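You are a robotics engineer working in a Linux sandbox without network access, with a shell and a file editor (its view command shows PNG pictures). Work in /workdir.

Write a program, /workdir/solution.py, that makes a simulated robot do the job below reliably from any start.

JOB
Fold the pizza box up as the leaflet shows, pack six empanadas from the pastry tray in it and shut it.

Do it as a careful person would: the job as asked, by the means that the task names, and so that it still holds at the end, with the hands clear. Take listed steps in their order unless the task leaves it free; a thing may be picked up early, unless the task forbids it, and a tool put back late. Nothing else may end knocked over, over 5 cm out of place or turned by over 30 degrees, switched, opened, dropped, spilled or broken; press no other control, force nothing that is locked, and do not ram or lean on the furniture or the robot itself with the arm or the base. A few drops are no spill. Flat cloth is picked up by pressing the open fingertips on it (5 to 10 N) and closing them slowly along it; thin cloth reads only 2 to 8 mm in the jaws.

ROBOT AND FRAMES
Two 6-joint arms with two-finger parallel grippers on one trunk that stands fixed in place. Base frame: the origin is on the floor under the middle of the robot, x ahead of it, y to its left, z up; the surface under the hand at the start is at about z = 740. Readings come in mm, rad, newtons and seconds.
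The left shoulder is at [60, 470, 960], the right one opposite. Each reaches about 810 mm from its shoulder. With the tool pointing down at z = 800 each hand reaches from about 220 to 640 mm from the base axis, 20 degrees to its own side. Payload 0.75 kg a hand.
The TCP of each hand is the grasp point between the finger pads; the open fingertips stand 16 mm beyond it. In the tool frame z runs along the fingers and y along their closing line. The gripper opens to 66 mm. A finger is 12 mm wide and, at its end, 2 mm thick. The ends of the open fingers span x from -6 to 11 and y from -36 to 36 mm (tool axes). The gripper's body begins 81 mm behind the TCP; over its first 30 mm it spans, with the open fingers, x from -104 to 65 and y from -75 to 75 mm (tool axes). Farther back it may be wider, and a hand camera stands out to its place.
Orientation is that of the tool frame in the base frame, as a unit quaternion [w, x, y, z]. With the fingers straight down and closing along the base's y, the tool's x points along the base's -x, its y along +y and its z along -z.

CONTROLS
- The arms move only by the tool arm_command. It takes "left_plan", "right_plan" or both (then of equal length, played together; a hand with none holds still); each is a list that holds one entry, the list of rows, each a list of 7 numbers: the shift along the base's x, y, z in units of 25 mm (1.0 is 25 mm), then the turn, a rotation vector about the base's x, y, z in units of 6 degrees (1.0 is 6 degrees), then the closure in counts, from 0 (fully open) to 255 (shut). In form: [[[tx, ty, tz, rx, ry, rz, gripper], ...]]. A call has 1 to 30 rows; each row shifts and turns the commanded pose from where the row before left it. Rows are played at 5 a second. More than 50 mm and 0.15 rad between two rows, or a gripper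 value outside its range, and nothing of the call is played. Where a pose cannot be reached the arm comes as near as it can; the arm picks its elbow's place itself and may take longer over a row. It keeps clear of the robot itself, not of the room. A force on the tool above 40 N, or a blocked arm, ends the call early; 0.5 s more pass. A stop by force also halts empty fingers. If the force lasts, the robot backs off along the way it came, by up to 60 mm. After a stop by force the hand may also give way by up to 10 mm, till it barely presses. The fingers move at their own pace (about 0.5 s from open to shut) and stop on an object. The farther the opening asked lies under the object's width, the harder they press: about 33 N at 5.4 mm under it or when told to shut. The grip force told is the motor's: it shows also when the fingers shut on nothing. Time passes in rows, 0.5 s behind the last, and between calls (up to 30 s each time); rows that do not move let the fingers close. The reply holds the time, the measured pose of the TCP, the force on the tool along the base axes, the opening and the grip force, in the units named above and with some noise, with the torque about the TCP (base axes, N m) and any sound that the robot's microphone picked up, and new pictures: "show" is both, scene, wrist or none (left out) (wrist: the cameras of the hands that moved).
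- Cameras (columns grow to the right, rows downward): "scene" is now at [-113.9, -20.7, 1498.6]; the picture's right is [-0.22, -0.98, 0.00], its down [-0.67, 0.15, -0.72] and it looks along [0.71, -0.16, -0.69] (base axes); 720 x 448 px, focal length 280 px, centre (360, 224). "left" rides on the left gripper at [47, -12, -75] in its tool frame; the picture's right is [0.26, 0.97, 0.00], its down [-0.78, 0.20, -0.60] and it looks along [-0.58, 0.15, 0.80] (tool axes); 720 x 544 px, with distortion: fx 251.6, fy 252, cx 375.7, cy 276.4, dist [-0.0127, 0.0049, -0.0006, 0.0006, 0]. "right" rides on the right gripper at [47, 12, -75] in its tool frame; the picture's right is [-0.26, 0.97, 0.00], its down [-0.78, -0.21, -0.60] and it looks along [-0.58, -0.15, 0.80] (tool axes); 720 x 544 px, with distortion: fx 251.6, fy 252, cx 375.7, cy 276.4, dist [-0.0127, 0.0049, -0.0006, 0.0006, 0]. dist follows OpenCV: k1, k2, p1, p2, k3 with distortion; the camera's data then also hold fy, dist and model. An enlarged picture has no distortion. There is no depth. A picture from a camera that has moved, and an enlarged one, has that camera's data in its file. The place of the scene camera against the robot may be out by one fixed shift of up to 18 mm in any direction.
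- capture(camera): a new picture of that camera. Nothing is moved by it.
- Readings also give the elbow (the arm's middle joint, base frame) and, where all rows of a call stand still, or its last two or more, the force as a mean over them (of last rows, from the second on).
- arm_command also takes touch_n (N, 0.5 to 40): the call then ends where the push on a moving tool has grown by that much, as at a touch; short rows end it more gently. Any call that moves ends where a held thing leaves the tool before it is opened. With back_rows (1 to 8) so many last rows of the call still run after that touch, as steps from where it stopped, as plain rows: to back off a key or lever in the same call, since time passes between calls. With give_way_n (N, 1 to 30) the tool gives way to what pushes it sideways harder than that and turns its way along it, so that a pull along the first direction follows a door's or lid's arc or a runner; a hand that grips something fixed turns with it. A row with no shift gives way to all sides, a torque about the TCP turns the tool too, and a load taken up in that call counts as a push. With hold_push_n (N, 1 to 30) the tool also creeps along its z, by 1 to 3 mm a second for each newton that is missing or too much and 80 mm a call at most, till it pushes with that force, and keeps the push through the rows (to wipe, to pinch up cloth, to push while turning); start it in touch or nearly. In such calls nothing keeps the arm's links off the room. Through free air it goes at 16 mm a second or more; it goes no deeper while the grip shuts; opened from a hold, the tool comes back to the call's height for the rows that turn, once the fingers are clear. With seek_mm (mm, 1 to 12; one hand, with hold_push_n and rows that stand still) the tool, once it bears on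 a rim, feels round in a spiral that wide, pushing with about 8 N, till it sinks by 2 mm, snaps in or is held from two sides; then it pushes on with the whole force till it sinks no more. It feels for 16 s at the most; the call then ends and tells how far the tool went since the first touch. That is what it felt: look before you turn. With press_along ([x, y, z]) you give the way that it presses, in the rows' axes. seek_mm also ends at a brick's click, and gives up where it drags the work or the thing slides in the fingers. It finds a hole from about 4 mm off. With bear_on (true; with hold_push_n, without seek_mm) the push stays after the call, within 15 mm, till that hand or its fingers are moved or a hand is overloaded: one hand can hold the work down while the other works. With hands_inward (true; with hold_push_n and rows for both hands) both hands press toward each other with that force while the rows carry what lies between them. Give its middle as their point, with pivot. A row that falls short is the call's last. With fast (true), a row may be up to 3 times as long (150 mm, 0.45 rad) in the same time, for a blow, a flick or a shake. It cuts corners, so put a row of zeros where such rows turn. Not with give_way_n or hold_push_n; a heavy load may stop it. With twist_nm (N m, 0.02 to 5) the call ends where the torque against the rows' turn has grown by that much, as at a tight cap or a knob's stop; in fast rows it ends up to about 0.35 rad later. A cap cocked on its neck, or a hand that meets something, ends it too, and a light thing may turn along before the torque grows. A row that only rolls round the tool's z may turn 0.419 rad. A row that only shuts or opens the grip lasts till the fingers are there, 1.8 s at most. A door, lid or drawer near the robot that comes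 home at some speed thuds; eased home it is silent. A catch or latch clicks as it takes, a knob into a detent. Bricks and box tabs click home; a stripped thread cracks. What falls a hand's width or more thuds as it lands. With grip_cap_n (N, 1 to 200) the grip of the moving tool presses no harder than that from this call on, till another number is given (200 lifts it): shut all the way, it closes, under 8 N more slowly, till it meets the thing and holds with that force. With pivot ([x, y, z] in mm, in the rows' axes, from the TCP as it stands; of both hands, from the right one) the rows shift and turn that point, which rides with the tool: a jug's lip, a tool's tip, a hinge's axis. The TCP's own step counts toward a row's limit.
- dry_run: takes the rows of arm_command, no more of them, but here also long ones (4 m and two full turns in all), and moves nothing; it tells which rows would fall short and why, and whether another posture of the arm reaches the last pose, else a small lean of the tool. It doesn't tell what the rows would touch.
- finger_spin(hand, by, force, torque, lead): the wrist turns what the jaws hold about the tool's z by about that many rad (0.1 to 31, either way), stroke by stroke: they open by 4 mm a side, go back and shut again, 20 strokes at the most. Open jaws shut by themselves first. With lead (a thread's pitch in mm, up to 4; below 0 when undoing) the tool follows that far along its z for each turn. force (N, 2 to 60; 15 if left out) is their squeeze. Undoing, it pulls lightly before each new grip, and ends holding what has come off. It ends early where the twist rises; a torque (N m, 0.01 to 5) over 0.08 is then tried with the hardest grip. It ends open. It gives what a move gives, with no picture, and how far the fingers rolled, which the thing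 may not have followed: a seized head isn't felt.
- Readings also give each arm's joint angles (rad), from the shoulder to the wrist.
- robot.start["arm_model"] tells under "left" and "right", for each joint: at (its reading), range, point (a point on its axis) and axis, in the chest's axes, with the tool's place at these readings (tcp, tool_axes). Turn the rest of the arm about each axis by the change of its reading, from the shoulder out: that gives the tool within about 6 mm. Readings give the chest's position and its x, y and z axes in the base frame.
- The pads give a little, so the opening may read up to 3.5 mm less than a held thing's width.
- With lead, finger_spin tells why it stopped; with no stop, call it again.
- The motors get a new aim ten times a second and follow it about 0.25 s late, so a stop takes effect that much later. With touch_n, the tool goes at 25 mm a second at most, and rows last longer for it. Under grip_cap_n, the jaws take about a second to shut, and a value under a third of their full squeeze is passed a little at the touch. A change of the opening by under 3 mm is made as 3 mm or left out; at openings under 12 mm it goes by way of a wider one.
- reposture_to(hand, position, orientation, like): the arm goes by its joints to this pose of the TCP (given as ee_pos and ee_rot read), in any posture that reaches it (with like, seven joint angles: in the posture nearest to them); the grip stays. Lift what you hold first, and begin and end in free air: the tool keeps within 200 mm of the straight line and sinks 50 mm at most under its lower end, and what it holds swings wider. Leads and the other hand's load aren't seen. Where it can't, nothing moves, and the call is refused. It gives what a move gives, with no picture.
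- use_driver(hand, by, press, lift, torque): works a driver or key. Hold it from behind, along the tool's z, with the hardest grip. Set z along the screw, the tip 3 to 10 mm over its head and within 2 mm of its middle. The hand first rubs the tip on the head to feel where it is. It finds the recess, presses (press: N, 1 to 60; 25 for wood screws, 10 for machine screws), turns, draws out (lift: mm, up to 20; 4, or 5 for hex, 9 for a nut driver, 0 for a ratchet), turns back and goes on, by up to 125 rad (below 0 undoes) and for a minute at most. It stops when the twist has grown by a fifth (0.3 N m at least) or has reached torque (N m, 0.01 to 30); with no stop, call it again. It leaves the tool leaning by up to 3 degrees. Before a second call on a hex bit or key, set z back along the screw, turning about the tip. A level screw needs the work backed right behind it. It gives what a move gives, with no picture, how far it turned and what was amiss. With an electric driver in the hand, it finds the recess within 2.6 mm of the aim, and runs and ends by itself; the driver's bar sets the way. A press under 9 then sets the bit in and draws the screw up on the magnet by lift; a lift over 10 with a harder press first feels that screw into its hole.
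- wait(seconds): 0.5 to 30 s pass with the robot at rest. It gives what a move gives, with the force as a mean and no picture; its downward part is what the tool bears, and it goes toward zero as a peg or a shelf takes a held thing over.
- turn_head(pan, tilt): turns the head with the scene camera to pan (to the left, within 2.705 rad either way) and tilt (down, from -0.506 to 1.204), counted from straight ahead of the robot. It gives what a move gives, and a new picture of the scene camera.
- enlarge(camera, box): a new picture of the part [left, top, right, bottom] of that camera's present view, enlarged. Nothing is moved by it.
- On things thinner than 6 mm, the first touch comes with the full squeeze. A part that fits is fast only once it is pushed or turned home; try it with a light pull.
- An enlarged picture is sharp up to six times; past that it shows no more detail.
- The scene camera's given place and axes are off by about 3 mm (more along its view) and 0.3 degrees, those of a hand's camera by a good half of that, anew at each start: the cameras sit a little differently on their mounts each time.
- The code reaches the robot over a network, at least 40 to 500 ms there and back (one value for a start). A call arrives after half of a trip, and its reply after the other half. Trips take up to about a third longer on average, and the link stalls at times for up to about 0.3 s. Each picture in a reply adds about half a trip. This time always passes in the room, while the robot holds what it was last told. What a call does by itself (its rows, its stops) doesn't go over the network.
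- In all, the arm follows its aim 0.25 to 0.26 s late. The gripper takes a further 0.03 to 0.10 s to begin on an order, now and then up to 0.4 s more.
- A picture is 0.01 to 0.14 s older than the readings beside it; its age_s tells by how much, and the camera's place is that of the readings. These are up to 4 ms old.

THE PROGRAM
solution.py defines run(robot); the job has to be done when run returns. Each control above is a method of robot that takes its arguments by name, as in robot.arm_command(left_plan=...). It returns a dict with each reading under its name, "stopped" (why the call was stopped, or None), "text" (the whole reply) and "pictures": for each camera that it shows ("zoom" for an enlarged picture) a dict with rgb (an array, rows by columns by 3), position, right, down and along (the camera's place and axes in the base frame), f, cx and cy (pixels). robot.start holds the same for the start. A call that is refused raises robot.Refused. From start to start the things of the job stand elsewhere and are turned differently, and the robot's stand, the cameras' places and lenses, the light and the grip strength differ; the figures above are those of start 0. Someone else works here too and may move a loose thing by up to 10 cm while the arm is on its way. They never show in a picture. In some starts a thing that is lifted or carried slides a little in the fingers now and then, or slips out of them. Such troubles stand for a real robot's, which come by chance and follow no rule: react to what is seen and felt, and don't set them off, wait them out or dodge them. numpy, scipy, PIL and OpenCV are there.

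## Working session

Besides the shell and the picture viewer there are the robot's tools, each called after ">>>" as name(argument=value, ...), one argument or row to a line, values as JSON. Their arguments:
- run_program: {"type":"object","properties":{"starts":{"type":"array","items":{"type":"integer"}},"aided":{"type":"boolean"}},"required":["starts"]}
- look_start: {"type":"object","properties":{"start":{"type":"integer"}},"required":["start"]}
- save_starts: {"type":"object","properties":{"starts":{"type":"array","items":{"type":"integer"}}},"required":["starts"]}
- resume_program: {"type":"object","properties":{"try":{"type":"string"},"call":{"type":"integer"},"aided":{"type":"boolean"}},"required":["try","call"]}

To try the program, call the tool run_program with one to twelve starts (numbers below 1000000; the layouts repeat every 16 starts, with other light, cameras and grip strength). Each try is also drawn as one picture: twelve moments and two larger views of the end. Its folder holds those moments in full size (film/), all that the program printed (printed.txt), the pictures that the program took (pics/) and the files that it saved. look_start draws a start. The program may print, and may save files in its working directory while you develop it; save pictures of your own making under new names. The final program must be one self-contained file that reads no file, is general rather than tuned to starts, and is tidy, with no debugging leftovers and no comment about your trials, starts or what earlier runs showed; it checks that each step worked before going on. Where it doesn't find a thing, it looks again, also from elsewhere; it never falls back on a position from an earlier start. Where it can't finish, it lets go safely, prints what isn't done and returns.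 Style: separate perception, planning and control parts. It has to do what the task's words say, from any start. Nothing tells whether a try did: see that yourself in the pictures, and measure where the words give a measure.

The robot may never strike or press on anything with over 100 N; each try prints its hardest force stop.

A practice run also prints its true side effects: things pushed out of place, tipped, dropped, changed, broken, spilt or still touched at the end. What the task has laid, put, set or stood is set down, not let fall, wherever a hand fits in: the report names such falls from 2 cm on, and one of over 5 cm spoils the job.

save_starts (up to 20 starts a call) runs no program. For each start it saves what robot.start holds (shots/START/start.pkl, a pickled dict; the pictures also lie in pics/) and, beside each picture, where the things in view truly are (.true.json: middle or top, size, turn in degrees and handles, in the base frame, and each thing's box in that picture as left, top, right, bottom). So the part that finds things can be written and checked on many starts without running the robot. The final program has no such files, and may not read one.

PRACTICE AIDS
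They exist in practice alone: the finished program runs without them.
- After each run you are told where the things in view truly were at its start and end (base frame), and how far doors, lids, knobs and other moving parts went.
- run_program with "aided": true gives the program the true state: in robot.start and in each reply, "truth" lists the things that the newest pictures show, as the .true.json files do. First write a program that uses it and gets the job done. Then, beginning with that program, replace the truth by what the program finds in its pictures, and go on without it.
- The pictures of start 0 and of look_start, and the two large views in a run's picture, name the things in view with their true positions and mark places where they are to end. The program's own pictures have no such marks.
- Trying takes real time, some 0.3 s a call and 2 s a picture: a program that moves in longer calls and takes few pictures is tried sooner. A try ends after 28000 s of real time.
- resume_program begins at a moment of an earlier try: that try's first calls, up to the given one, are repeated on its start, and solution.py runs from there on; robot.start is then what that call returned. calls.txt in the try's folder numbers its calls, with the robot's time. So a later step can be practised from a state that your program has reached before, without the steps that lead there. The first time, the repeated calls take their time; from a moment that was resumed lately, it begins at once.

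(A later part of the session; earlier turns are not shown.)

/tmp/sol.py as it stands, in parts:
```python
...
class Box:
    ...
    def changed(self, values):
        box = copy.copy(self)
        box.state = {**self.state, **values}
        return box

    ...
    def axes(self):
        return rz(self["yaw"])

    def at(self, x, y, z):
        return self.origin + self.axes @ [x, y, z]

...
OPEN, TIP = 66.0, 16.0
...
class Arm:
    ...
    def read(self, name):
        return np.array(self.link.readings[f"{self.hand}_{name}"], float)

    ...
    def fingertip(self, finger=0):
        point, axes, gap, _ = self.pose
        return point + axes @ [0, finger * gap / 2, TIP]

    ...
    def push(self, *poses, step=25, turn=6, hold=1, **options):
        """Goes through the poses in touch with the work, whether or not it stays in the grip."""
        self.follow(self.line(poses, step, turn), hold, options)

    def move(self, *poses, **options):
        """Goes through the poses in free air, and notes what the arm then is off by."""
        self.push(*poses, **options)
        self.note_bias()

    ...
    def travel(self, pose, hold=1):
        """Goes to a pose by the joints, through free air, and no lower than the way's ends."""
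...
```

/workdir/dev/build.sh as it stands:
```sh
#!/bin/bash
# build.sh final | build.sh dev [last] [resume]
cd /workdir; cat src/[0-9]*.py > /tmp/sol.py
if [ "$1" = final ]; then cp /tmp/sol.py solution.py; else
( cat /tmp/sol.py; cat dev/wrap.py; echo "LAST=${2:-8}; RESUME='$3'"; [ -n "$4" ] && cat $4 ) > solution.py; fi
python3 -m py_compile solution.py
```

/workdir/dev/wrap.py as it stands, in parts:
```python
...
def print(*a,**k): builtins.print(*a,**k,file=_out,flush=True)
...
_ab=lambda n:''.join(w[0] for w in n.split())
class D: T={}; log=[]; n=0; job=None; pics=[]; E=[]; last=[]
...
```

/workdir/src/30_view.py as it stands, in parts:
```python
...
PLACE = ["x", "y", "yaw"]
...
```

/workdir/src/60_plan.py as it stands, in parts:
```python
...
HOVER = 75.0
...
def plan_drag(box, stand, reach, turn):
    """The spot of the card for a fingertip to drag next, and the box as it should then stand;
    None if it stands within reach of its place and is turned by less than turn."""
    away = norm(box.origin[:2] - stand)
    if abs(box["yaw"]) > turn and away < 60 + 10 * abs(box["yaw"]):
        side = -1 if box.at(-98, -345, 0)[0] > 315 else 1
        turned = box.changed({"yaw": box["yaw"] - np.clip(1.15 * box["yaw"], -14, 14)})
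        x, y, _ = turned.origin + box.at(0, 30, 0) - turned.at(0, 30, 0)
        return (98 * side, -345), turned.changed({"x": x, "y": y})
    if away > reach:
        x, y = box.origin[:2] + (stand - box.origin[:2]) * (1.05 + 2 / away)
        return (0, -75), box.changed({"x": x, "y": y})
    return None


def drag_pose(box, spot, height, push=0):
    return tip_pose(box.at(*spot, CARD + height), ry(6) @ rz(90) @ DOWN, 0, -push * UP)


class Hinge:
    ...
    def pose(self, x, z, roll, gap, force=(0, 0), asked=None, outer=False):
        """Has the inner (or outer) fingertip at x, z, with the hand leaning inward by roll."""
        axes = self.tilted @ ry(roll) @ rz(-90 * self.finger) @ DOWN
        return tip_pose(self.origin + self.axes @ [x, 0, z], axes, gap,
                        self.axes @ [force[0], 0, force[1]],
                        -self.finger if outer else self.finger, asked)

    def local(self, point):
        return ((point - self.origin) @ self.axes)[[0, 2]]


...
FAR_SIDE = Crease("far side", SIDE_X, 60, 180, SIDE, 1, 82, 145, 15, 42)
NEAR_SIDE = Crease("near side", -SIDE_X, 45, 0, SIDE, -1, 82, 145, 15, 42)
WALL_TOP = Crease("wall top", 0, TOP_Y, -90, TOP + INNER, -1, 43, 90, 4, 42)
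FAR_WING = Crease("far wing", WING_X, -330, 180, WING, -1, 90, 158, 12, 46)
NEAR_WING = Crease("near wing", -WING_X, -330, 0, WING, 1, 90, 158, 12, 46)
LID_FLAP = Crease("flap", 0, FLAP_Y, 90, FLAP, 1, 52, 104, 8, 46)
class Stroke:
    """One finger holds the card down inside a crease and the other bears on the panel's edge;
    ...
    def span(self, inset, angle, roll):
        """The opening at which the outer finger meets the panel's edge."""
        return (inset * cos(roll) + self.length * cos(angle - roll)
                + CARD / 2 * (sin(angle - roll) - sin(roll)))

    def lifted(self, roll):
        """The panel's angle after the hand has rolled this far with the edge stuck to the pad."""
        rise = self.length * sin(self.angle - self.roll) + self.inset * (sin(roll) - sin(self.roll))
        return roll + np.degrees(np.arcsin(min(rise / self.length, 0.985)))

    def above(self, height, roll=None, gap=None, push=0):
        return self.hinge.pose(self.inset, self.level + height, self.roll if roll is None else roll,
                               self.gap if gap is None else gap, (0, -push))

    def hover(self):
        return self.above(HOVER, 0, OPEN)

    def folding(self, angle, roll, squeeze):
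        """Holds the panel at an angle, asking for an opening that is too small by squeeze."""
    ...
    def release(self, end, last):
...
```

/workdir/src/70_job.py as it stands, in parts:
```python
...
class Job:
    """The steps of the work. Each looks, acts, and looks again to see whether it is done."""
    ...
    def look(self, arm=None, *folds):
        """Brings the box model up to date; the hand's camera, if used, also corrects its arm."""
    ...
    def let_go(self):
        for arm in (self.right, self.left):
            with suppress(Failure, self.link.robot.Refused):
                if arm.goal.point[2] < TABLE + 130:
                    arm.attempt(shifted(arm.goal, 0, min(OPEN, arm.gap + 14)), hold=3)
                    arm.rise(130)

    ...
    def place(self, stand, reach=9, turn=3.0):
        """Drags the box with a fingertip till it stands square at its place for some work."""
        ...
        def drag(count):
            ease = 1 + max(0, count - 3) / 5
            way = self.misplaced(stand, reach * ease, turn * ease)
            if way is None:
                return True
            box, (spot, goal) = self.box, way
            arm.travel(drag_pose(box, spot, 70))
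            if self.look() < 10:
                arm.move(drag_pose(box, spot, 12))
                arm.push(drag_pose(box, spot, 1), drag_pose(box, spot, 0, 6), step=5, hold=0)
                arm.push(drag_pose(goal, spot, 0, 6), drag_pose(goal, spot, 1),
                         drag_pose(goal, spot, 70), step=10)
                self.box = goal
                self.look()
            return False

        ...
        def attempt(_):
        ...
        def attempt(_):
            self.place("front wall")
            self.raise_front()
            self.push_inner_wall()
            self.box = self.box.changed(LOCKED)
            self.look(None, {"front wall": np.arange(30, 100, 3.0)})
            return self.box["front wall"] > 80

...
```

```bash
cd /workdir && for s in 0 11 4 13 9; do echo "start $s:"; awk '/== x/,0' runs/060_start$s/out.txt | grep -E "look#.* s0\.[0-9]+ +$|placed" | awk '{if($1=="placed")printf "| ";else if($2!=p){printf "%s ",$2;p=$2}}'; echo; done
```

```text
start 0:
437,-273,21 421,-276,13 405,-277,6 397,-277,2 421,-323,3 421,-335,3 | 399,-342,6 390,-341,2 445,-342,2 | 441,-343,3 437,-342,1 394,-305,1 | 389,-328,3 430,-332,3 | 414,-326,1 425,-333,1 | 
start 11:
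487,-323,-3 449,-334,-4 459,-337,-1 439,-339,-2 427,-338,-2 | 401,-342,1 443,-339,2 | 443,-341,1 393,-300,2 | 393,-318,3 423,-332,3 | 422,-330,3 414,-331,1 425,-336,1 | 
start 4:
480,-320,11 464,-320,4 459,-320,1 439,-331,1 424,-339,1 | 388,-346,3 444,-340,3 444,-340,4 439,-339,2 | 443,-340,1 392,-302,1 | 390,-326,2 426,-334,2 | 
start 13:
307,-311,4 304,-313,2 305,-315,2 306,-315,2 346,-332,3 342,-334,2 344,-334,2 345,-335,2 355,-338,2 | 339,-345,4 335,-346,2 400,-343,5 396,-343,3 417,-342,4 422,-341,4 | 426,-338,3 424,-337,2 393,-306,2 | 391,-327,3 389,-328,2 426,-334,2 | 411,-328,1 423,-335,1 | 
start 9:
370,-313,-8 386,-315,-3 372,-332,-3 365,-338,-3 371,-337,-1 366,-338,-1 | 346,-340,0 421,-340,1 | 422,-340,1 396,-301,1 | 394,-329,3 422,-332,3 | 411,-325,1 421,-336,1 | 
```

```bash
cd /workdir && python3 - <<'E'
def sub(f,a,b):
    s=open(f).read(); assert s.count(a)==1,(f,a,s.count(a)); open(f,'w').write(s.replace(a,b))
f='src/60_plan.py'
sub(f,'np.clip(1.15 * box["yaw"], -14, 14)','np.clip(1.6 * box["yaw"], -16, 16)')
sub(f,'box.at(0, 30, 0) - turned.at(0, 30, 0)','box.at(0, 60, 0) - turned.at(0, 60, 0)')
sub(f,'(1.05 + 2 / away)','(1.05 + 3 / away)')
f='src/70_job.py'
sub(f,'drag_pose(box, spot, 0, 6), step=5','drag_pose(box, spot, 0, 8), step=5')
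sub(f,'arm.push(drag_pose(goal, spot, 0, 6)','arm.push(drag_pose(goal, spot, 0, 8)')
sub(f,'''                self.box = goal
                self.look()''','''                self.box = box.changed({name: (box[name] + goal[name]) / 2 for name in PLACE})
                self.look()''')
E
cat > dev/x3.py <<'E'


VAR=[dict(n='P21N17',P=21,N=17,rows=8),dict(n='P16N11',P=16,N=11,rows=8),dict(n='P21N17slow',P=21,N=17,rows=16)]
def trial(job,crease,v):
    arm=job.right; st=Stroke(job.box.changed({crease.panel:0.0}),crease,70); st.PUSH=v['P']; h=st.hinge; r0=-4.6
    touch=OPEN-st.span(0,0,-2.8); st.gap=OPEN; st.inset=touch-5
    arm.travel(st.above(HOVER,r0)); arm.move(st.above(14,r0))
    arm.push(st.above(4,r0),st.above(0,r0),st.above(0,r0,push=5),step=4,hold=0)
    arm.push(h.pose(touch+4,st.level,r0,OPEN,(4,-5)),step=3)
    x,z=h.local(arm.fingertip(h.finger)); f0=arm.read('force'); t0=arm.read('ft_torque')@h.axes[:,1]
    st.level=z-1.5; h.origin=h.origin+max(0,x-touch)*h.axes[:,0]; st.inset=min(x,touch)
    n=v['rows']; poses=[st.folding(max(0,st.lifted(r)),r,s) for r,s in zip(np.linspace(r0,0.2,n+1),np.linspace(0,9,n+1))]
    ok=arm.attempt(*poses,grip_cap_n=v['N'],show='wrist'); f1=arm.read('force')[2]; t1=arm.read('ft_torque')@h.axes[:,1]; T0=D.T.get(crease.panel,np.nan); n0=arm.read('finger_force')
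    x2,_=h.local(arm.fingertip(h.finger)); g0=arm.gap; ins=np.clip(g0+1-st.span(0,3,0.2),5,st.inset); h.origin=h.origin+(x2-ins)*h.axes[:,0]; dx=x2-st.inset; st.inset=ins
    poses=[st.folding(st.lifted(r),r,10) for r in np.linspace(0.2,28,9)]
    if ok: ok=arm.attempt(*poses,show='wrist')
    T=D.T.get(crease.panel,np.nan)+(D.T['inner wall'] if crease is WALL_TOP else 0); end=st.lifted(28)
    s=f"{v['n']:10} {_ab(crease.panel):3} a0 {job.box[crease.panel]:.0f} F{f0[2]:.0f},{f1:.0f},{arm.read('force')[2]:.0f} t{t0:.2f},{t1:.2f} lvl {st.level:.1f} x{x-touch:.1f} dx {dx:.1f} g{g0:.0f},{arm.gap:.0f}/{poses[-1].gap+10:.0f} n{n0:.0f},{arm.read('finger_force'):.0f} phi {T0:.1f},{T:.0f}/{end:.0f} {'' if ok else 'STOP'}"
    with suppress(Blocked): arm.push(*st.release(end,28),hold=0,grip_cap_n=12)
    arm.move(st.hover(),hold=2,grip_cap_n=200)
    job.look(arm,{crease.panel:np.arange(-3,80,3.0)}); print('T',s,'rest',round(D.T.get(crease.panel),1),f'#{D.n}')
def expt(job):
    k=int(abs(job.link.robot.start['right_joint angles'][0])*1e3)%3
    for i,(c,stand) in enumerate(((FAR_SIDE,'far side'),(NEAR_SIDE,'near side'),(WALL_TOP,'wall top'),(FAR_WING,'lid'),(NEAR_WING,'lid'),(LID_FLAP,'lid'))):
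        job.place(stand,14,5); job.right.travel(Stroke(job.box,c,70).hover(),hold=2); job.look(job.right)
        for j in range(3):
            try: trial(job,c,VAR[(i+k+j)%3])
            except Blocked as e: print('BL',e); job.let_go(); job.look()
            if D.T[c.panel]>4: break
Job.steps=lambda self:[('survey',self.survey),('x',lambda:expt(self))]
E
bash dev/build.sh dev 1 '' dev/x3.py
```

```text
(no output)
```

>>> run_program(
  starts=[9,11,4,6,5],
  aided=true,
)

```text
start 9: the program ran to its end; ended at 508 s after 263 calls; force stops 6, the hardest at 46 N; side effects: none; picture: runs/061_start9/film.png
truly, at the start (base frame, mm): pizza box middle [373.0, -314.0, 741.0], turned 172.0 degrees; empanada middle [408.0, 30.0, 758.0], turned -97.0 degrees; pizza box inside top [373.0, -315.0, 743.0], turned 172.0 degrees; empanada middle [414.0, 146.0, 758.0], turned -91.0 degrees; empanada middle [248.0, 155.0, 758.0], turned -89.0 degrees; empanada middle [325.0, 34.0, 758.0], turned -90.0 degrees; empanada middle [331.0, 150.0, 758.0], turned -95.0 degrees; empanada middle [242.0, 39.0, 758.0], turned -96.0 degrees; pastry tray middle [328.0, 92.0, 746.0], turned -93.0 degrees; pizza box front wall middle [392.0, -179.0, 741.0], turned to -0.0 degrees (shut 90.0, open 0.0); pizza box wall top middle [396.0, -151.0, 741.0], turned to -0.0 degrees (shut 90.0, open 0.0); pizza box inner wall middle [400.0, -124.0, 741.0], turned to 0.0 degrees (shut 90.0, open 0.0); pizza box left front ear middle [542.0, -198.0, 741.0], turned to 0.0 degrees (shut 90.0, open 0.0); pizza box left side middle [523.0, -335.0, 741.0], turned to 0.0 degrees (shut 90.0, open 0.0); pizza box right front ear middle [243.0, -157.0, 741.0], turned to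 0.0 degrees (shut 90.0, open 0.0); pizza box right side middle [224.0, -293.0, 741.0], turned to 0.0 degrees (shut 90.0, open 0.0)
truly, at the end (base frame, mm): pizza box middle [415.0, -324.0, 742.0], turned 179.0 degrees; empanada middle [408.0, 30.0, 758.0], turned -97.0 degrees; pizza box inside top [415.0, -326.0, 743.0], turned 179.0 degrees; empanada middle [414.0, 146.0, 758.0], turned -91.0 degrees; empanada middle [248.0, 155.0, 758.0], turned -89.0 degrees; empanada middle [325.0, 34.0, 758.0], turned -90.0 degrees; empanada middle [331.0, 150.0, 758.0], turned -95.0 degrees; empanada middle [242.0, 39.0, 758.0], turned -96.0 degrees; pizza box lid flap middle [408.0, -718.0, 742.0], turned to 2.8 degrees (shut 90.0, open 0.0); pizza box lid middle [410.0, -592.0, 741.0], turned to 0.0 degrees (shut 90.0, open 0.0); pizza box left lid wing middle [551.0, -598.0, 742.0], turned to 0.1 degrees (shut 90.0, open 0.0); pizza box right lid wing middle [269.0, -592.0, 742.0], turned to 0.1 degrees (shut 90.0, open 0.0); pizza box back wall middle [413.0, -461.0, 742.0], turned to 0.0 degrees (shut 90.0, open 0.0); pizza box left back ear middle [564.0, -463.0, 742.0], turned to 0.5 degrees (shut 90.0, open 0.0); pizza box right back ear middle [262.0, -457.0, 742.0], turned to 0.1 degrees (shut 90.0, open 0.0); pizza box left side middle [566.0, -327.0, 742.0], turned to 0.8 degrees (shut 90.0, open 0.0)
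truly, parts that move: pizza box front wall turns from 90 (shut) to 0 (open) degrees: -0 at the start, -0 to -0 on the way, -0 at the end; pizza box wall top turns from 90 (shut) to 0 (open) degrees: -0 at the start, -0 to 22.7 on the way, 5.1 at the end; pizza box inner wall turns from 90 (shut) to 0 (open) degrees: 0 at the start, -0.9 to 13.6 on the way, -0.9 at the end; pizza box left front ear turns from 90 (shut) to 0 (open) degrees: 0 at the start, 0 to 0 on the way, 0 at the end; pizza box left side turns from 90 (shut) to 0 (open) degrees: 0 at the start, 0 to 3.8 on the way, 0.8 at the end; pizza box right front ear turns from 90 (shut) to 0 (open) degrees: 0 at the start, 0 to 0 on the way, 0 at the end; pizza box right side turns from 90 (shut) to 0 (open) degrees: 0 at the start, 0 to 0.1 on the way, 0.1 at the end; pizza box back wall turns from 90 (shut) to 0 (open) degrees: -0 at the start, -0 to -0 on the way, 0 at the end

start 11: the program ran to its end; ended at 512 s after 259 calls; force stops 0; side effects: none; picture: runs/061_start11/film.png
truly, at the start (base frame, mm): pizza box middle [484.0, -330.0, 741.0], turned 177.0 degrees; empanada middle [588.0, 171.0, 758.0], turned -89.0 degrees; pizza box inside top [484.0, -331.0, 743.0], turned 177.0 degrees; empanada middle [422.0, 175.0, 758.0], turned -87.0 degrees; empanada middle [505.0, 173.0, 758.0], turned -93.0 degrees; empanada middle [502.0, 57.0, 758.0], turned -88.0 degrees; empanada middle [419.0, 59.0, 758.0], turned -94.0 degrees; empanada middle [585.0, 55.0, 758.0], turned -95.0 degrees; pizza box right front ear middle [342.0, -184.0, 741.0], turned to 0.0 degrees (shut 90.0, open 0.0); pizza box front wall middle [492.0, -194.0, 741.0], turned to -0.0 degrees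 (shut 90.0, open 0.0); pizza box wall top middle [494.0, -166.0, 741.0], turned to -0.0 degrees (shut 90.0, open 0.0); pizza box inner wall middle [496.0, -139.0, 741.0], turned to 0.0 degrees (shut 90.0, open 0.0); pizza box right side middle [334.0, -321.0, 741.0], turned to 0.0 degrees (shut 90.0, open 0.0); pizza box left front ear middle [643.0, -201.0, 741.0], turned to 0.0 degrees (shut 90.0, open 0.0); pizza box right back ear middle [326.0, -456.0, 741.0], turned to 0.0 degrees (shut 90.0, open 0.0); pizza box back wall middle [476.0, -466.0, 741.0], turned to -0.0 degrees (shut 90.0, open 0.0)
truly, at the end (base frame, mm): pizza box middle [427.0, -336.0, 742.0], turned -179.0 degrees; empanada middle [588.0, 171.0, 758.0], turned -89.0 degrees; pizza box inside top [427.0, -338.0, 743.0], turned -179.0 degrees; empanada middle [422.0, 175.0, 758.0], turned -87.0 degrees; empanada middle [505.0, 173.0, 758.0], turned -93.0 degrees; empanada middle [502.0, 57.0, 758.0], turned -88.0 degrees; empanada middle [419.0, 59.0, 758.0], turned -94.0 degrees; empanada middle [585.0, 55.0, 758.0], turned -95.0 degrees; pizza box lid flap middle [433.0, -730.0, 742.0], turned to 0.0 degrees (shut 90.0, open 0.0); pizza box lid middle [431.0, -603.0, 741.0], turned to 0.0 degrees (shut 90.0, open 0.0); pizza box left lid wing middle [573.0, -604.0, 742.0], turned to 0.1 degrees (shut 90.0, open 0.0); pizza box right lid wing middle [291.0, -609.0, 747.0], turned to 16.0 degrees (shut 90.0, open 0.0); pizza box back wall middle [429.0, -472.0, 742.0], turned to -0.0 degrees (shut 90.0, open 0.0); pizza box left back ear middle [580.0, -469.0, 744.0], turned to 0.0 degrees (shut 90.0, open 0.0); pizza box right back ear middle [279.0, -474.0, 749.0], turned to 0.1 degrees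 (shut 90.0, open 0.0); pizza box left side middle [578.0, -334.0, 744.0], turned to 6.9 degrees (shut 90.0, open 0.0)
truly, parts that move: pizza box right front ear turns from 90 (shut) to 0 (open) degrees: 0 at the start, 0 to 0 on the way, -0 at the end; pizza box front wall turns from 90 (shut) to 0 (open) degrees: -0 at the start, -0 to 0.3 on the way, 0 at the end; pizza box wall top turns from 90 (shut) to 0 (open) degrees: -0 at the start, -0 to 1.8 on the way, 0.3 at the end; pizza box inner wall turns from 90 (shut) to 0 (open) degrees: 0 at the start, -0.3 to 1.5 on the way, -0.2 at the end; pizza box right side turns from 90 (shut) to 0 (open) degrees: 0 at the start, 0 to 22.1 on the way, 17.7 at the end; pizza box left front ear turns from 90 (shut) to 0 (open) degrees: 0 at the start, 0 to 0 on the way, -0 at the end; pizza box right back ear turns from 90 (shut) to 0 (open) degrees: 0 at the start, 0 to 0.1 on the way, 0.1 at the end; pizza box back wall turns from 90 (shut) to 0 (open) degrees: -0 at the start, -0 to 0.1 on the way, -0 at the end

start 4: the program ran to its end; ended at 464 s after 238 calls; force stops 0; side effects: none; picture: runs/061_start4/film.png
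truly, at the start (base frame, mm): pizza box middle [473.0, -325.0, 741.0], turned -169.0 degrees; empanada middle [582.0, 160.0, 758.0], turned -93.0 degrees; pizza box inside top [473.0, -327.0, 743.0], turned -169.0 degrees; empanada middle [500.0, 168.0, 758.0], turned -97.0 degrees; empanada middle [406.0, 60.0, 758.0], turned -98.0 degrees; empanada middle [489.0, 52.0, 758.0], turned -92.0 degrees; empanada middle [571.0, 44.0, 758.0], turned -99.0 degrees; empanada middle [417.0, 176.0, 758.0], turned -91.0 degrees; pizza box wall top middle [440.0, -164.0, 741.0], turned to -0.0 degrees (shut 90.0, open 0.0); pizza box inner wall middle [435.0, -138.0, 741.0], turned to 0.0 degrees (shut 90.0, open 0.0); pizza box front wall middle [446.0, -192.0, 741.0], turned to -0.0 degrees (shut 90.0, open 0.0); pizza box right front ear middle [298.0, -220.0, 741.0], turned to 0.0 degrees (shut 90.0, open 0.0); pastry tray middle [495.0, 110.0, 746.0], turned -95.0 degrees; pizza box right side middle [324.0, -355.0, 741.0], turned to 0.0 degrees (shut 90.0, open 0.0); pizza box left front ear middle [594.0, -161.0, 741.0], turned to 0.0 degrees (shut 90.0, open 0.0); pizza box left side middle [621.0, -296.0, 741.0], turned to 0.0 degrees (shut 90.0, open 0.0)
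truly, at the end (base frame, mm): pizza box middle [420.0, -327.0, 742.0], turned -178.0 degrees; empanada middle [582.0, 160.0, 758.0], turned -93.0 degrees; pizza box inside top [420.0, -328.0, 743.0], turned -178.0 degrees; empanada middle [500.0, 168.0, 758.0], turned -97.0 degrees; empanada middle [406.0, 60.0, 758.0], turned -98.0 degrees; empanada middle [489.0, 52.0, 758.0], turned -92.0 degrees; empanada middle [571.0, 44.0, 758.0], turned -99.0 degrees; empanada middle [417.0, 176.0, 758.0], turned -91.0 degrees; pizza box lid flap middle [436.0, -720.0, 742.0], turned to 0.1 degrees (shut 90.0, open 0.0); pizza box lid middle [431.0, -594.0, 741.0], turned to 0.0 degrees (shut 90.0, open 0.0); pizza box left lid wing middle [572.0, -591.0, 742.0], turned to 0.1 degrees (shut 90.0, open 0.0); pizza box right lid wing middle [290.0, -603.0, 746.0], turned to 12.6 degrees (shut 90.0, open 0.0); pizza box back wall middle [425.0, -463.0, 742.0], turned to -0.0 degrees (shut 90.0, open 0.0); pizza box left back ear middle [576.0, -456.0, 742.0], turned to 0.0 degrees (shut 90.0, open 0.0); pizza box right back ear middle [275.0, -468.0, 744.0], turned to 0.0 degrees (shut 90.0, open 0.0); pizza box left side middle [571.0, -321.0, 742.0], turned to 0.6 degrees (shut 90.0, open 0.0)
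truly, parts that move: pizza box wall top turns from 90 (shut) to 0 (open) degrees: -0 at the start, -0 to 2.2 on the way, 0.2 at the end; pizza box inner wall turns from 90 (shut) to 0 (open) degrees: 0 at the start, -0.2 to 1.9 on the way, -0.1 at the end; pizza box front wall turns from 90 (shut) to 0 (open) degrees: -0 at the start, -0.1 to -0 on the way, 0 at the end; pizza box right front ear turns from 90 (shut) to 0 (open) degrees: 0 at the start, 0 to 0 on the way, 0 at the end; pizza box right side turns from 90 (shut) to 0 (open) degrees: 0 at the start, 0 to 5.3 on the way, 5.3 at the end; pizza box left front ear turns from 90 (shut) to 0 (open) degrees: 0 at the start, 0 to 0 on the way, 0 at the end; pizza box left side turns from 90 (shut) to 0 (open) degrees: 0 at the start, 0 to 3.7 on the way, 0.6 at the end; pizza box right lid wing turns from 90 (shut) to 0 (open) degrees: 0 at the start, -0.1 to 12.7 on the way, 12.6 at the end

start 6: the program ran to its end; ended at 519 s after 265 calls; force stops 5, the hardest at 46 N; side effects: none; picture: runs/061_start6/film.png
truly, at the start (base frame, mm): pizza box middle [403.0, -372.0, 741.0], turned -178.0 degrees; empanada middle [327.0, -11.0, 758.0], turned -92.0 degrees; pizza box inside top [403.0, -374.0, 743.0], turned -178.0 degrees; empanada middle [421.0, 96.0, 758.0], turned -93.0 degrees; empanada middle [256.0, 112.0, 758.0], turned -91.0 degrees; empanada middle [410.0, -19.0, 758.0], turned -99.0 degrees; empanada middle [338.0, 104.0, 758.0], turned -97.0 degrees; empanada middle [245.0, -3.0, 758.0], turned -98.0 degrees; pastry tray middle [333.0, 46.0, 746.0], turned -95.0 degrees; pizza box front wall middle [398.0, -236.0, 741.0], turned to -0.0 degrees (shut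 90.0, open 0.0); pizza box wall top middle [397.0, -208.0, 741.0], turned to -0.0 degrees (shut 90.0, open 0.0); pizza box inner wall middle [396.0, -181.0, 741.0], turned to 0.0 degrees (shut 90.0, open 0.0); pizza box right side middle [251.0, -378.0, 741.0], turned to 0.0 degrees (shut 90.0, open 0.0); pizza box left side middle [554.0, -367.0, 741.0], turned to 0.0 degrees (shut 90.0, open 0.0); pizza box back wall middle [407.0, -508.0, 741.0], turned to -0.0 degrees (shut 90.0, open 0.0); pizza box right front ear middle [247.0, -240.0, 741.0], turned to 0.0 degrees (shut 90.0, open 0.0)
truly, at the end (base frame, mm): pizza box middle [417.0, -313.0, 742.0], turned 178.0 degrees; empanada middle [327.0, -11.0, 758.0], turned -92.0 degrees; pizza box inside top [417.0, -315.0, 743.0], turned 178.0 degrees; empanada middle [421.0, 96.0, 758.0], turned -93.0 degrees; empanada middle [256.0, 112.0, 758.0], turned -91.0 degrees; empanada middle [410.0, -19.0, 758.0], turned -99.0 degrees; empanada middle [338.0, 104.0, 758.0], turned -97.0 degrees; empanada middle [245.0, -3.0, 758.0], turned -98.0 degrees; pizza box lid flap middle [405.0, -707.0, 742.0], turned to 0.0 degrees (shut 90.0, open 0.0); pizza box lid middle [409.0, -581.0, 741.0], turned to 0.0 degrees (shut 90.0, open 0.0); pizza box left lid wing middle [550.0, -589.0, 742.0], turned to 0.1 degrees (shut 90.0, open 0.0); pizza box right lid wing middle [267.0, -579.0, 742.0], turned to 1.1 degrees (shut 90.0, open 0.0); pizza box back wall middle [413.0, -450.0, 742.0], turned to -0.0 degrees (shut 90.0, open 0.0); pizza box left back ear middle [564.0, -454.0, 742.0], turned to 0.0 degrees (shut 90.0, open 0.0); pizza box right back ear middle [262.0, -444.0, 742.0], turned to 0.1 degrees (shut 90.0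, open 0.0); pizza box left side middle [568.0, -318.0, 742.0], turned to 0.1 degrees (shut 90.0, open 0.0)
truly, parts that move: pizza box front wall turns from 90 (shut) to 0 (open) degrees: -0 at the start, -0 to -0 on the way, -0 at the end; pizza box wall top turns from 90 (shut) to 0 (open) degrees: -0 at the start, -0 to 1.9 on the way, 0.2 at the end; pizza box inner wall turns from 90 (shut) to 0 (open) degrees: 0 at the start, -0.1 to 1.6 on the way, -0.1 at the end; pizza box right side turns from 90 (shut) to 0 (open) degrees: 0 at the start, 0 to 0 on the way, 0 at the end; pizza box left side turns from 90 (shut) to 0 (open) degrees: 0 at the start, 0 to 3.9 on the way, 0.1 at the end; pizza box back wall turns from 90 (shut) to 0 (open) degrees: -0 at the start, -0 to -0 on the way, -0 at the end; pizza box right front ear turns from 90 (shut) to 0 (open) degrees: 0 at the start, 0 to 0 on the way, 0 at the end; pizza box left front ear turns from 90 (shut) to 0 (open) degrees: 0 at the start, 0 to 0.1 on the way, 0.1 at the end

start 5: the program ran to its end; ended at 484 s after 252 calls; force stops 5, the hardest at 45 N; side effects: none; picture: runs/061_start5/film.png
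truly, at the start (base frame, mm): pizza box middle [397.0, -354.0, 741.0], turned 180.0 degrees; empanada middle [448.0, -16.0, 758.0], turned -89.0 degrees; pizza box inside top [397.0, -356.0, 743.0], turned 180.0 degrees; empanada middle [531.0, -18.0, 758.0], turned -96.0 degrees; empanada middle [368.0, 103.0, 758.0], turned -88.0 degrees; empanada middle [365.0, -13.0, 758.0], turned -95.0 degrees; empanada middle [534.0, 98.0, 758.0], turned -90.0 degrees; empanada middle [451.0, 100.0, 758.0], turned -94.0 degrees; pizza box front wall middle [397.0, -218.0, 741.0], turned to -0.0 degrees (shut 90.0, open 0.0); pizza box wall top middle [397.0, -190.0, 741.0], turned to -0.0 degrees (shut 90.0, open 0.0); pizza box inner wall middle [397.0, -163.0, 741.0], turned to 0.0 degrees (shut 90.0, open 0.0); pizza box right front ear middle [246.0, -216.0, 741.0], turned to 0.0 degrees (shut 90.0, open 0.0); pizza box right side middle [245.0, -354.0, 741.0], turned to 0.0 degrees (shut 90.0, open 0.0); pizza box left front ear middle [548.0, -217.0, 741.0], turned to 0.0 degrees (shut 90.0, open 0.0); pizza box left side middle [548.0, -354.0, 741.0], turned to 0.0 degrees (shut 90.0, open 0.0); pastry tray middle [450.0, 42.0, 746.0], turned -92.0 degrees
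truly, at the end (base frame, mm): pizza box middle [412.0, -325.0, 742.0], turned -178.0 degrees; empanada middle [448.0, -16.0, 758.0], turned -89.0 degrees; pizza box inside top [412.0, -326.0, 743.0], turned -178.0 degrees; empanada middle [531.0, -18.0, 758.0], turned -96.0 degrees; empanada middle [368.0, 103.0, 758.0], turned -88.0 degrees; empanada middle [365.0, -13.0, 758.0], turned -95.0 degrees; empanada middle [534.0, 98.0, 758.0], turned -90.0 degrees; empanada middle [451.0, 100.0, 758.0], turned -94.0 degrees; pizza box lid flap middle [425.0, -718.0, 742.0], turned to 0.1 degrees (shut 90.0, open 0.0); pizza box lid middle [420.0, -592.0, 741.0], turned to 0.0 degrees (shut 90.0, open 0.0); pizza box left lid wing middle [562.0, -591.0, 742.0], turned to 0.1 degrees (shut 90.0, open 0.0); pizza box right lid wing middle [279.0, -600.0, 742.0], turned to 0.1 degrees (shut 90.0, open 0.0); pizza box back wall middle [416.0, -461.0, 742.0], turned to -0.0 degrees (shut 90.0, open 0.0); pizza box left back ear middle [567.0, -455.0, 742.0], turned to 0.1 degrees (shut 90.0, open 0.0); pizza box right back ear middle [265.0, -465.0, 742.0], turned to 0.0 degrees (shut 90.0, open 0.0); pizza box left side middle [563.0, -320.0, 742.0], turned to 0.0 degrees (shut 90.0, open 0.0)
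truly, parts that move: pizza box front wall turns from 90 (shut) to 0 (open) degrees: -0 at the start, -0.1 to -0 on the way, -0 at the end; pizza box wall top turns from 90 (shut) to 0 (open) degrees: -0 at the start, -0 to 2 on the way, 1.3 at the end; pizza box inner wall turns from 90 (shut) to 0 (open) degrees: 0 at the start, -0.3 to 1.7 on the way, 0.9 at the end; pizza box right front ear turns from 90 (shut) to 0 (open) degrees: 0 at the start, 0 to 0 on the way, 0 at the end; pizza box right side turns from 90 (shut) to 0 (open) degrees: 0 at the start, 0 to 0 on the way, 0 at the end; pizza box left front ear turns from 90 (shut) to 0 (open) degrees: 0 at the start, 0 to 0 on the way, 0 at the end; pizza box left side turns from 90 (shut) to 0 (open) degrees: 0 at the start, 0 to 3.7 on the way, 0 at the end; pizza box lid turns from 90 (shut) to 0 (open) degrees: 0 at the start, 0 to 0.1 on the way, 0 at the end
```

```bash
cd /workdir; for d in runs/061_*; do grep '^T ' $d/out.txt | sed "s/^T /${d##*start} /"; done | sort -k2,2 -s | cut -c1-140; grep -h -E "END|FAIL|Trace|BL " runs/061_*/out.txt; for d in runs/061_*; do grep placed $d/out.txt | awk '{printf "%s ",$NF}'; echo; done
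```

```text
11 P16N11     fs  a0 0 F4,13,16 t0.19,-0.39 lvl 5.1 x1.3 dx -4.2 g60,49/59 n10,0 phi 1.6,1/38  rest 0.8 #65
11 P16N11     ns  a0 2 F1,18,15 t-0.10,-0.78 lvl 2.9 x6.9 dx 0.3 g65,53/62 n9,0 phi 9.2,22/41  rest 17.7 #114
11 P16N11     wt  a0 0 F5,16,18 t0.25,-0.66 lvl 4.8 x-0.5 dx -4.9 g60,48/59 n9,0 phi 1.8,0/35  rest 0.3 #149
11 P16N11     fw  a0 0 F2,11,12 t0.10,-0.60 lvl 5.1 x6.7 dx 0.3 g62,48/58 n9,0 phi 4.1,0/48  rest 0.0 #178
11 P16N11     f   a0 0 F5,10,9 t0.43,-0.49 lvl 6.1 x3.2 dx -3.5 g60,46/57 n10,0 phi 3.7,0/45  rest 0.1 #246
4 P16N11     fs  a0 0 F3,13,15 t0.15,-0.58 lvl 4.5 x4.7 dx -2.2 g61,50/59 n9,0 phi 3.3,0/38  rest 0.0 #70
4 P16N11     wt  a0 -0 F2,15,13 t0.16,-0.65 lvl 4.3 x1.4 dx -3.0 g62,49/61 n12,0 phi 2.2,0/36  rest 0.2 #138
4 P16N11     fw  a0 0 F4,16,19 t0.21,-0.69 lvl 4.4 x0.1 dx -4.8 g60,47/57 n12,0 phi 2.5,1/47  rest 0.9 #168
4 P16N11     f   a0 0 F6,14,8 t0.23,-0.53 lvl 5.1 x2.9 dx -3.9 g61,46/57 n11,0 phi 4.7,0/46  rest 0.0 #225
5 P16N11     fs  a0 1 F4,12,16 t0.21,-0.35 lvl 5.5 x1.4 dx -3.5 g60,48/58 n8,0 phi 3.7,0/37  rest 0.0 #67
5 P16N11     wt  a0 -0 F5,18,17 t0.23,-0.73 lvl 5.0 x-0.1 dx -3.9 g60,50/59 n10,0 phi 1.2,2/35  rest 1.3 #146
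5 P16N11     fw  a0 3 F5,13,15 t0.17,-0.57 lvl 6.4 x0.8 dx -4.8 g60,47/57 n10,0 phi 3.1,0/47  rest 0.1 #176
5 P16N11     f   a0 0 F5,12,6 t0.33,-0.54 lvl 7.1 x0.6 dx -3.8 g61,47/57 n9,0 phi 4.7,0/46  rest 0.1 #249
6 P16N11     fs  a0 0 F3,11,15 t0.14,-0.45 lvl 5.4 x4.2 dx -3.1 g59,47/58 n6,0 phi 3.1,0/37  rest 0.0 #57
6 P16N11     wt  a0 1 F4,14,16 t0.19,-0.60 lvl 5.3 x-0.5 dx -4.0 g61,50/60 n11,0 phi 1.7,0/35  rest 0.3 #149
6 P16N11     fw  a0 0 F4,14,14 t0.12,-0.69 lvl 4.4 x3.2 dx -3.3 g62,47/58 n10,0 phi 4.6,0/48  rest 0.1 #179
6 P16N11     nw  a0 -2 F14,13,8 t0.62,-0.58 lvl 4.4 x1.8 dx -3.8 g62,46/57 n11,0 phi 3.4,1/48  rest 1.1 #229
6 P16N11     f   a0 -0 F6,12,12 t0.29,-0.56 lvl 5.8 x-1.0 dx -3.2 g62,47/58 n11,0 phi 4.3,0/47  rest 0.0 #252
9 P16N11     fs  a0 0 F4,11,13 t0.15,-0.38 lvl 5.8 x4.4 dx -2.2 g61,49/59 n9,0 phi 3.6,1/38  rest 0.8 #85
9 P16N11     wt  a0 0 F5,13,11 t0.29,-0.65 lvl 5.7 x1.9 dx -2.0 g63,56/62 n10,6 phi 2.0,36/37  rest 5.1 #158
9 P16N11     fw  a0 4 F3,12,9 t0.12,-0.57 lvl 5.7 x4.0 dx -1.6 g62,48/58 n9,0 phi 4.6,0/48  rest 0.0 #198
9 P16N11     nw  a0 0 F27,11,11 t1.18,0.45 lvl 3.3 x-5.2 dx -3.7 g63,63/56 n0,0 phi 0.0,0/46 STOP rest 0.1 #218
9 P16N11     f   a0 0 F5,15,11 t0.17,-0.70 lvl 5.7 x-0.9 dx -3.2 g62,49/58 n12,0 phi 4.2,0/47  rest 0.1 #240
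11 P21N17     ns  a0 1 F7,24,19 t-0.08,-0.94 lvl 3.4 x5.8 dx -0.3 g61,49/60 n16,0 phi 4.0,3/39  rest 2.9 #104
11 P21N17     wt  a0 0 F5,18,14 t0.29,-0.69 lvl 5.7 x1.0 dx -3.7 g61,50/60 n13,0 phi 1.7,0/35  rest 0.3 #139
11 P21N17     fw  a0 0 F4,17,13 t0.14,-0.67 lvl 5.1 x4.7 dx -2.6 g62,46/58 n16,0 phi 5.0,0/48  rest 0.0 #198
11 P21N17     f   a0 0 F5,20,16 t0.27,-0.78 lvl 5.9 x-2.0 dx -4.6 g60,46/57 n20,0 phi 4.0,0/45  rest 0.0 #236
4 P21N17     fs  a0 -0 F3,20,19 t0.38,-0.76 lvl 3.9 x0.4 dx -4.1 g61,49/59 n13,0 phi 2.4,1/38  rest 0.6 #90
4 P21N17     wt  a0 0 F5,19,18 t0.20,-0.64 lvl 4.5 x2.9 dx -2.8 g62,49/61 n16,0 phi 1.8,0/36  rest 0.2 #128
4 P21N17     fw  a0 3 F3,16,13 t0.08,-0.64 lvl 4.9 x5.6 dx -1.5 g63,49/58 n16,0 phi 5.2,0/48  rest 0.1 #188
4 P21N17     f   a0 0 F6,19,16 t0.35,-0.73 lvl 5.4 x2.6 dx -2.9 g62,48/58 n16,0 phi 4.5,0/47  rest 0.0 #215
5 P21N17     fs  a0 0 F4,20,18 t0.22,-0.66 lvl 6.3 x1.4 dx -3.7 g61,49/59 n13,0 phi 3.5,0/38  rest 0.1 #57
5 P21N17     wt  a0 -0 F6,22,18 t0.24,-0.70 lvl 5.3 x-1.5 dx -3.7 g60,47/59 n13,0 phi 2.0,0/35  rest 0.3 #136
5 P21N17     fw  a0 0 F4,18,21 t0.22,-0.64 lvl 6.6 x1.0 dx -4.0 g61,47/57 n13,0 phi 3.5,0/47  rest 0.1 #166
5 P21N17     nw  a0 -2 F30,14,14 t1.07,0.52 lvl 4.2 x-3.9 dx -4.2 g62,62/57 n1,1 phi 0.1,0/47 STOP rest 0.1 #216
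5 P21N17     f   a0 0 F6,20,15 t0.38,-0.78 lvl 6.5 x-4.1 dx -5.2 g57,45/54 n13,0 phi 4.0,0/43  rest 0.1 #239
6 P21N17     fs  a0 -0 F2,18,17 t0.12,-0.72 lvl 4.8 x4.2 dx -2.8 g62,50/60 n14,0 phi 3.9,0/39  rest 0.1 #77
6 P21N17     wt  a0 0 F3,18,13 t0.33,-0.68 lvl 5.9 x1.4 dx -3.0 g62,50/61 n14,0 phi 1.9,1/36  rest 0.5 #139
6 P21N17     fw  a0 3 F1,15,15 t0.22,-0.64 lvl 4.9 x5.5 dx -2.3 g62,48/58 n14,0 phi 4.8,0/48  rest 0.1 #199
6 P21N17     nw  a0 0 F28,1,1 t1.21,-0.07 lvl 3.4 x-4.3 dx -1.0 g66,66/57 n0,0 phi 0.0,0/47 STOP rest 0.0 #219
6 P21N17     f   a0 0 F4,15,17 t0.15,-0.63 lvl 5.4 x4.3 dx -4.1 g61,46/57 n11,0 phi 4.1,0/46  rest 0.0 #242
9 P21N17     fs  a0 0 F5,18,18 t0.17,-0.71 lvl 5.7 x1.4 dx -4.5 g61,48/59 n12,0 phi 3.6,0/38  rest 0.1 #75
9 P21N17     fw  a0 4 F3,17,18 t0.29,-0.58 lvl 5.9 x2.1 dx -3.9 g61,45/57 n12,0 phi 4.2,0/47  rest 0.0 #188
9 P21N17     f   a0 -0 F6,16,16 t0.18,-0.68 lvl 5.4 x2.5 dx -2.6 g62,49/58 n18,0 phi 4.7,3/47  rest 2.8 #260
11 P21N17slow fs  a0 1 F2,20,19 t0.30,-0.93 lvl 4.9 x2.0 dx -1.1 g64,51/62 n16,0 phi 4.8,7/40  rest 6.9 #75
11 P21N17slow ns  a0 0 F2,21,13 t-0.05,-0.83 lvl 4.1 x7.1 dx -3.9 g61,51/60 n14,0 phi 4.9,0/39  rest 0.0 #94
11 P21N17slow wt  a0 0 F3,16,12 t0.29,-0.63 lvl 6.1 x4.5 dx -2.5 g62,52/61 n16,0 phi 1.7,0/36  rest 0.3 #159
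11 P21N17slow fw  a0 0 F3,16,15 t0.10,-0.68 lvl 5.1 x3.7 dx -3.2 g62,46/58 n16,0 phi 4.5,0/48  rest 0.0 #188
11 P21N17slow nw  a0 0 F3,21,18 t-0.01,-0.92 lvl 3.1 x8.6 dx 0.1 g63,47/59 n16,0 phi 5.8,16/49  rest 16.0 #223
11 P21N17slow f   a0 0 F7,16,16 t0.30,-0.64 lvl 6.0 x0.6 dx -2.9 g62,47/58 n16,0 phi 3.6,0/47  rest 0.0 #256
4 P21N17slow fs  a0 -0 F2,18,16 t0.04,-0.70 lvl 4.5 x6.8 dx -2.3 g62,50/60 n15,0 phi 3.7,0/39  rest 0.0 #80
4 P21N17slow ns  a0 0 F6,23,22 t-0.27,-0.97 lvl 2.5 x6.0 dx -0.1 g61,49/59 n13,0 phi 3.0,5/38  rest 5.3 #109
4 P21N17slow wt  a0 0 F4,21,19 t0.30,-0.68 lvl 4.3 x2.2 dx -0.3 g65,52/63 n15,0 phi 2.2,0/38  rest 0.2 #148
4 P21N17slow fw  a0 3 F3,18,20 t0.20,-0.67 lvl 4.5 x4.8 dx -3.2 g62,46/58 n16,0 phi 4.2,0/48  rest 0.0 #178
4 P21N17slow nw  a0 0 F1,17,17 t-0.09,-0.93 lvl 2.9 x5.7 dx -0.2 g65,49/60 n16,0 phi 6.5,13/50  rest 12.7 #202
4 P21N17slow f   a0 0 F8,23,21 t0.42,-0.92 lvl 4.7 x-1.9 dx -4.3 g59,47/56 n16,0 phi 3.9,0/45  rest 0.1 #235
5 P21N17slow fs  a0 0 F3,21,21 t0.37,-0.84 lvl 5.6 x0.1 dx -4.0 g61,49/59 n13,0 phi 2.5,0/38  rest 0.0 #77
5 P21N17slow wt  a0 0 F6,22,24 t0.23,-0.65 lvl 5.4 x-3.0 dx -6.4 g53,48/57 n0,0 phi 0.3,0/34  rest 0.4 #126
5 P21N17slow fw  a0 3 F6,17,15 t0.18,-0.64 lvl 6.3 x4.4 dx -1.6 g62,45/58 n16,0 phi 4.4,0/48  rest 0.1 #186
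5 P21N17slow nw  a0 0 F18,14,16 t0.70,-0.55 lvl 5.0 x-2.8 dx -6.7 g54,42/52 n0,0 phi 0.0,0/42  rest 0.1 #207
5 P21N17slow f   a0 0 F3,15,9 t0.15,-0.67 lvl 6.8 x3.5 dx -1.6 g62,46/58 n15,0 phi 4.0,0/47  rest 0.0 #229
6 P21N17slow fs  a0 -0 F3,20,18 t0.16,-0.57 lvl 5.2 x5.0 dx -2.5 g59,48/58 n0,0 phi 1.1,0/37  rest 0.1 #67
6 P21N17slow wt  a0 1 F4,18,16 t0.21,-0.66 lvl 5.7 x1.4 dx -3.6 g61,50/60 n14,0 phi 1.5,0/36  rest 0.2 #159
6 P21N17slow fw  a0 2 F3,19,18 t0.08,-0.79 lvl 4.2 x3.6 dx -3.5 g62,46/58 n14,0 phi 4.0,0/48  rest 0.1 #189
6 P21N17slow f   a0 -0 F3,13,12 t0.16,-0.53 lvl 5.8 x5.3 dx -1.6 g63,47/59 n13,0 phi 4.6,0/48  rest 0.0 #262
9 P21N17slow fs  a0 0 F4,16,14 t0.15,-0.73 lvl 6.5 x2.4 dx -2.9 g62,49/60 n16,0 phi 3.8,0/39  rest 0.1 #65
9 P21N17slow fw  a0 0 F4,17,16 t0.15,-0.68 lvl 6.1 x2.0 dx -3.6 g62,45/57 n15,0 phi 3.9,0/48  rest 0.0 #178
9 P21N17slow nw  a0 -3 F28,10,10 t1.21,0.34 lvl 3.9 x-4.4 dx -4.8 g61,61/57 n0,0 phi 0.1,0/47 STOP rest 0.1 #227
9 P21N17slow f   a0 -0 F5,20,17 t0.40,-0.75 lvl 4.8 x-1.1 dx -3.0 g62,49/58 n15,0 phi 4.4,0/47  rest 0.1 #250
END real 736 cpu 50
END real 660 cpu 46
BL the right hand was stopped
BL the right hand was stopped
BL the right hand was stopped
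BL the right hand was stopped
END real 670 cpu 46
BL the right hand was stopped
BL the right hand was stopped
BL the right hand was stopped
BL the right hand was stopped
END real 726 cpu 49
BL the right hand was stopped
BL the right hand was stopped
BL the right hand was stopped
BL the right hand was stopped
END real 695 cpu 50
13 6 12 6 12 
18 6 6 6 
6 6 6 6 
6 18 6 6 
13 18 18 6 
```

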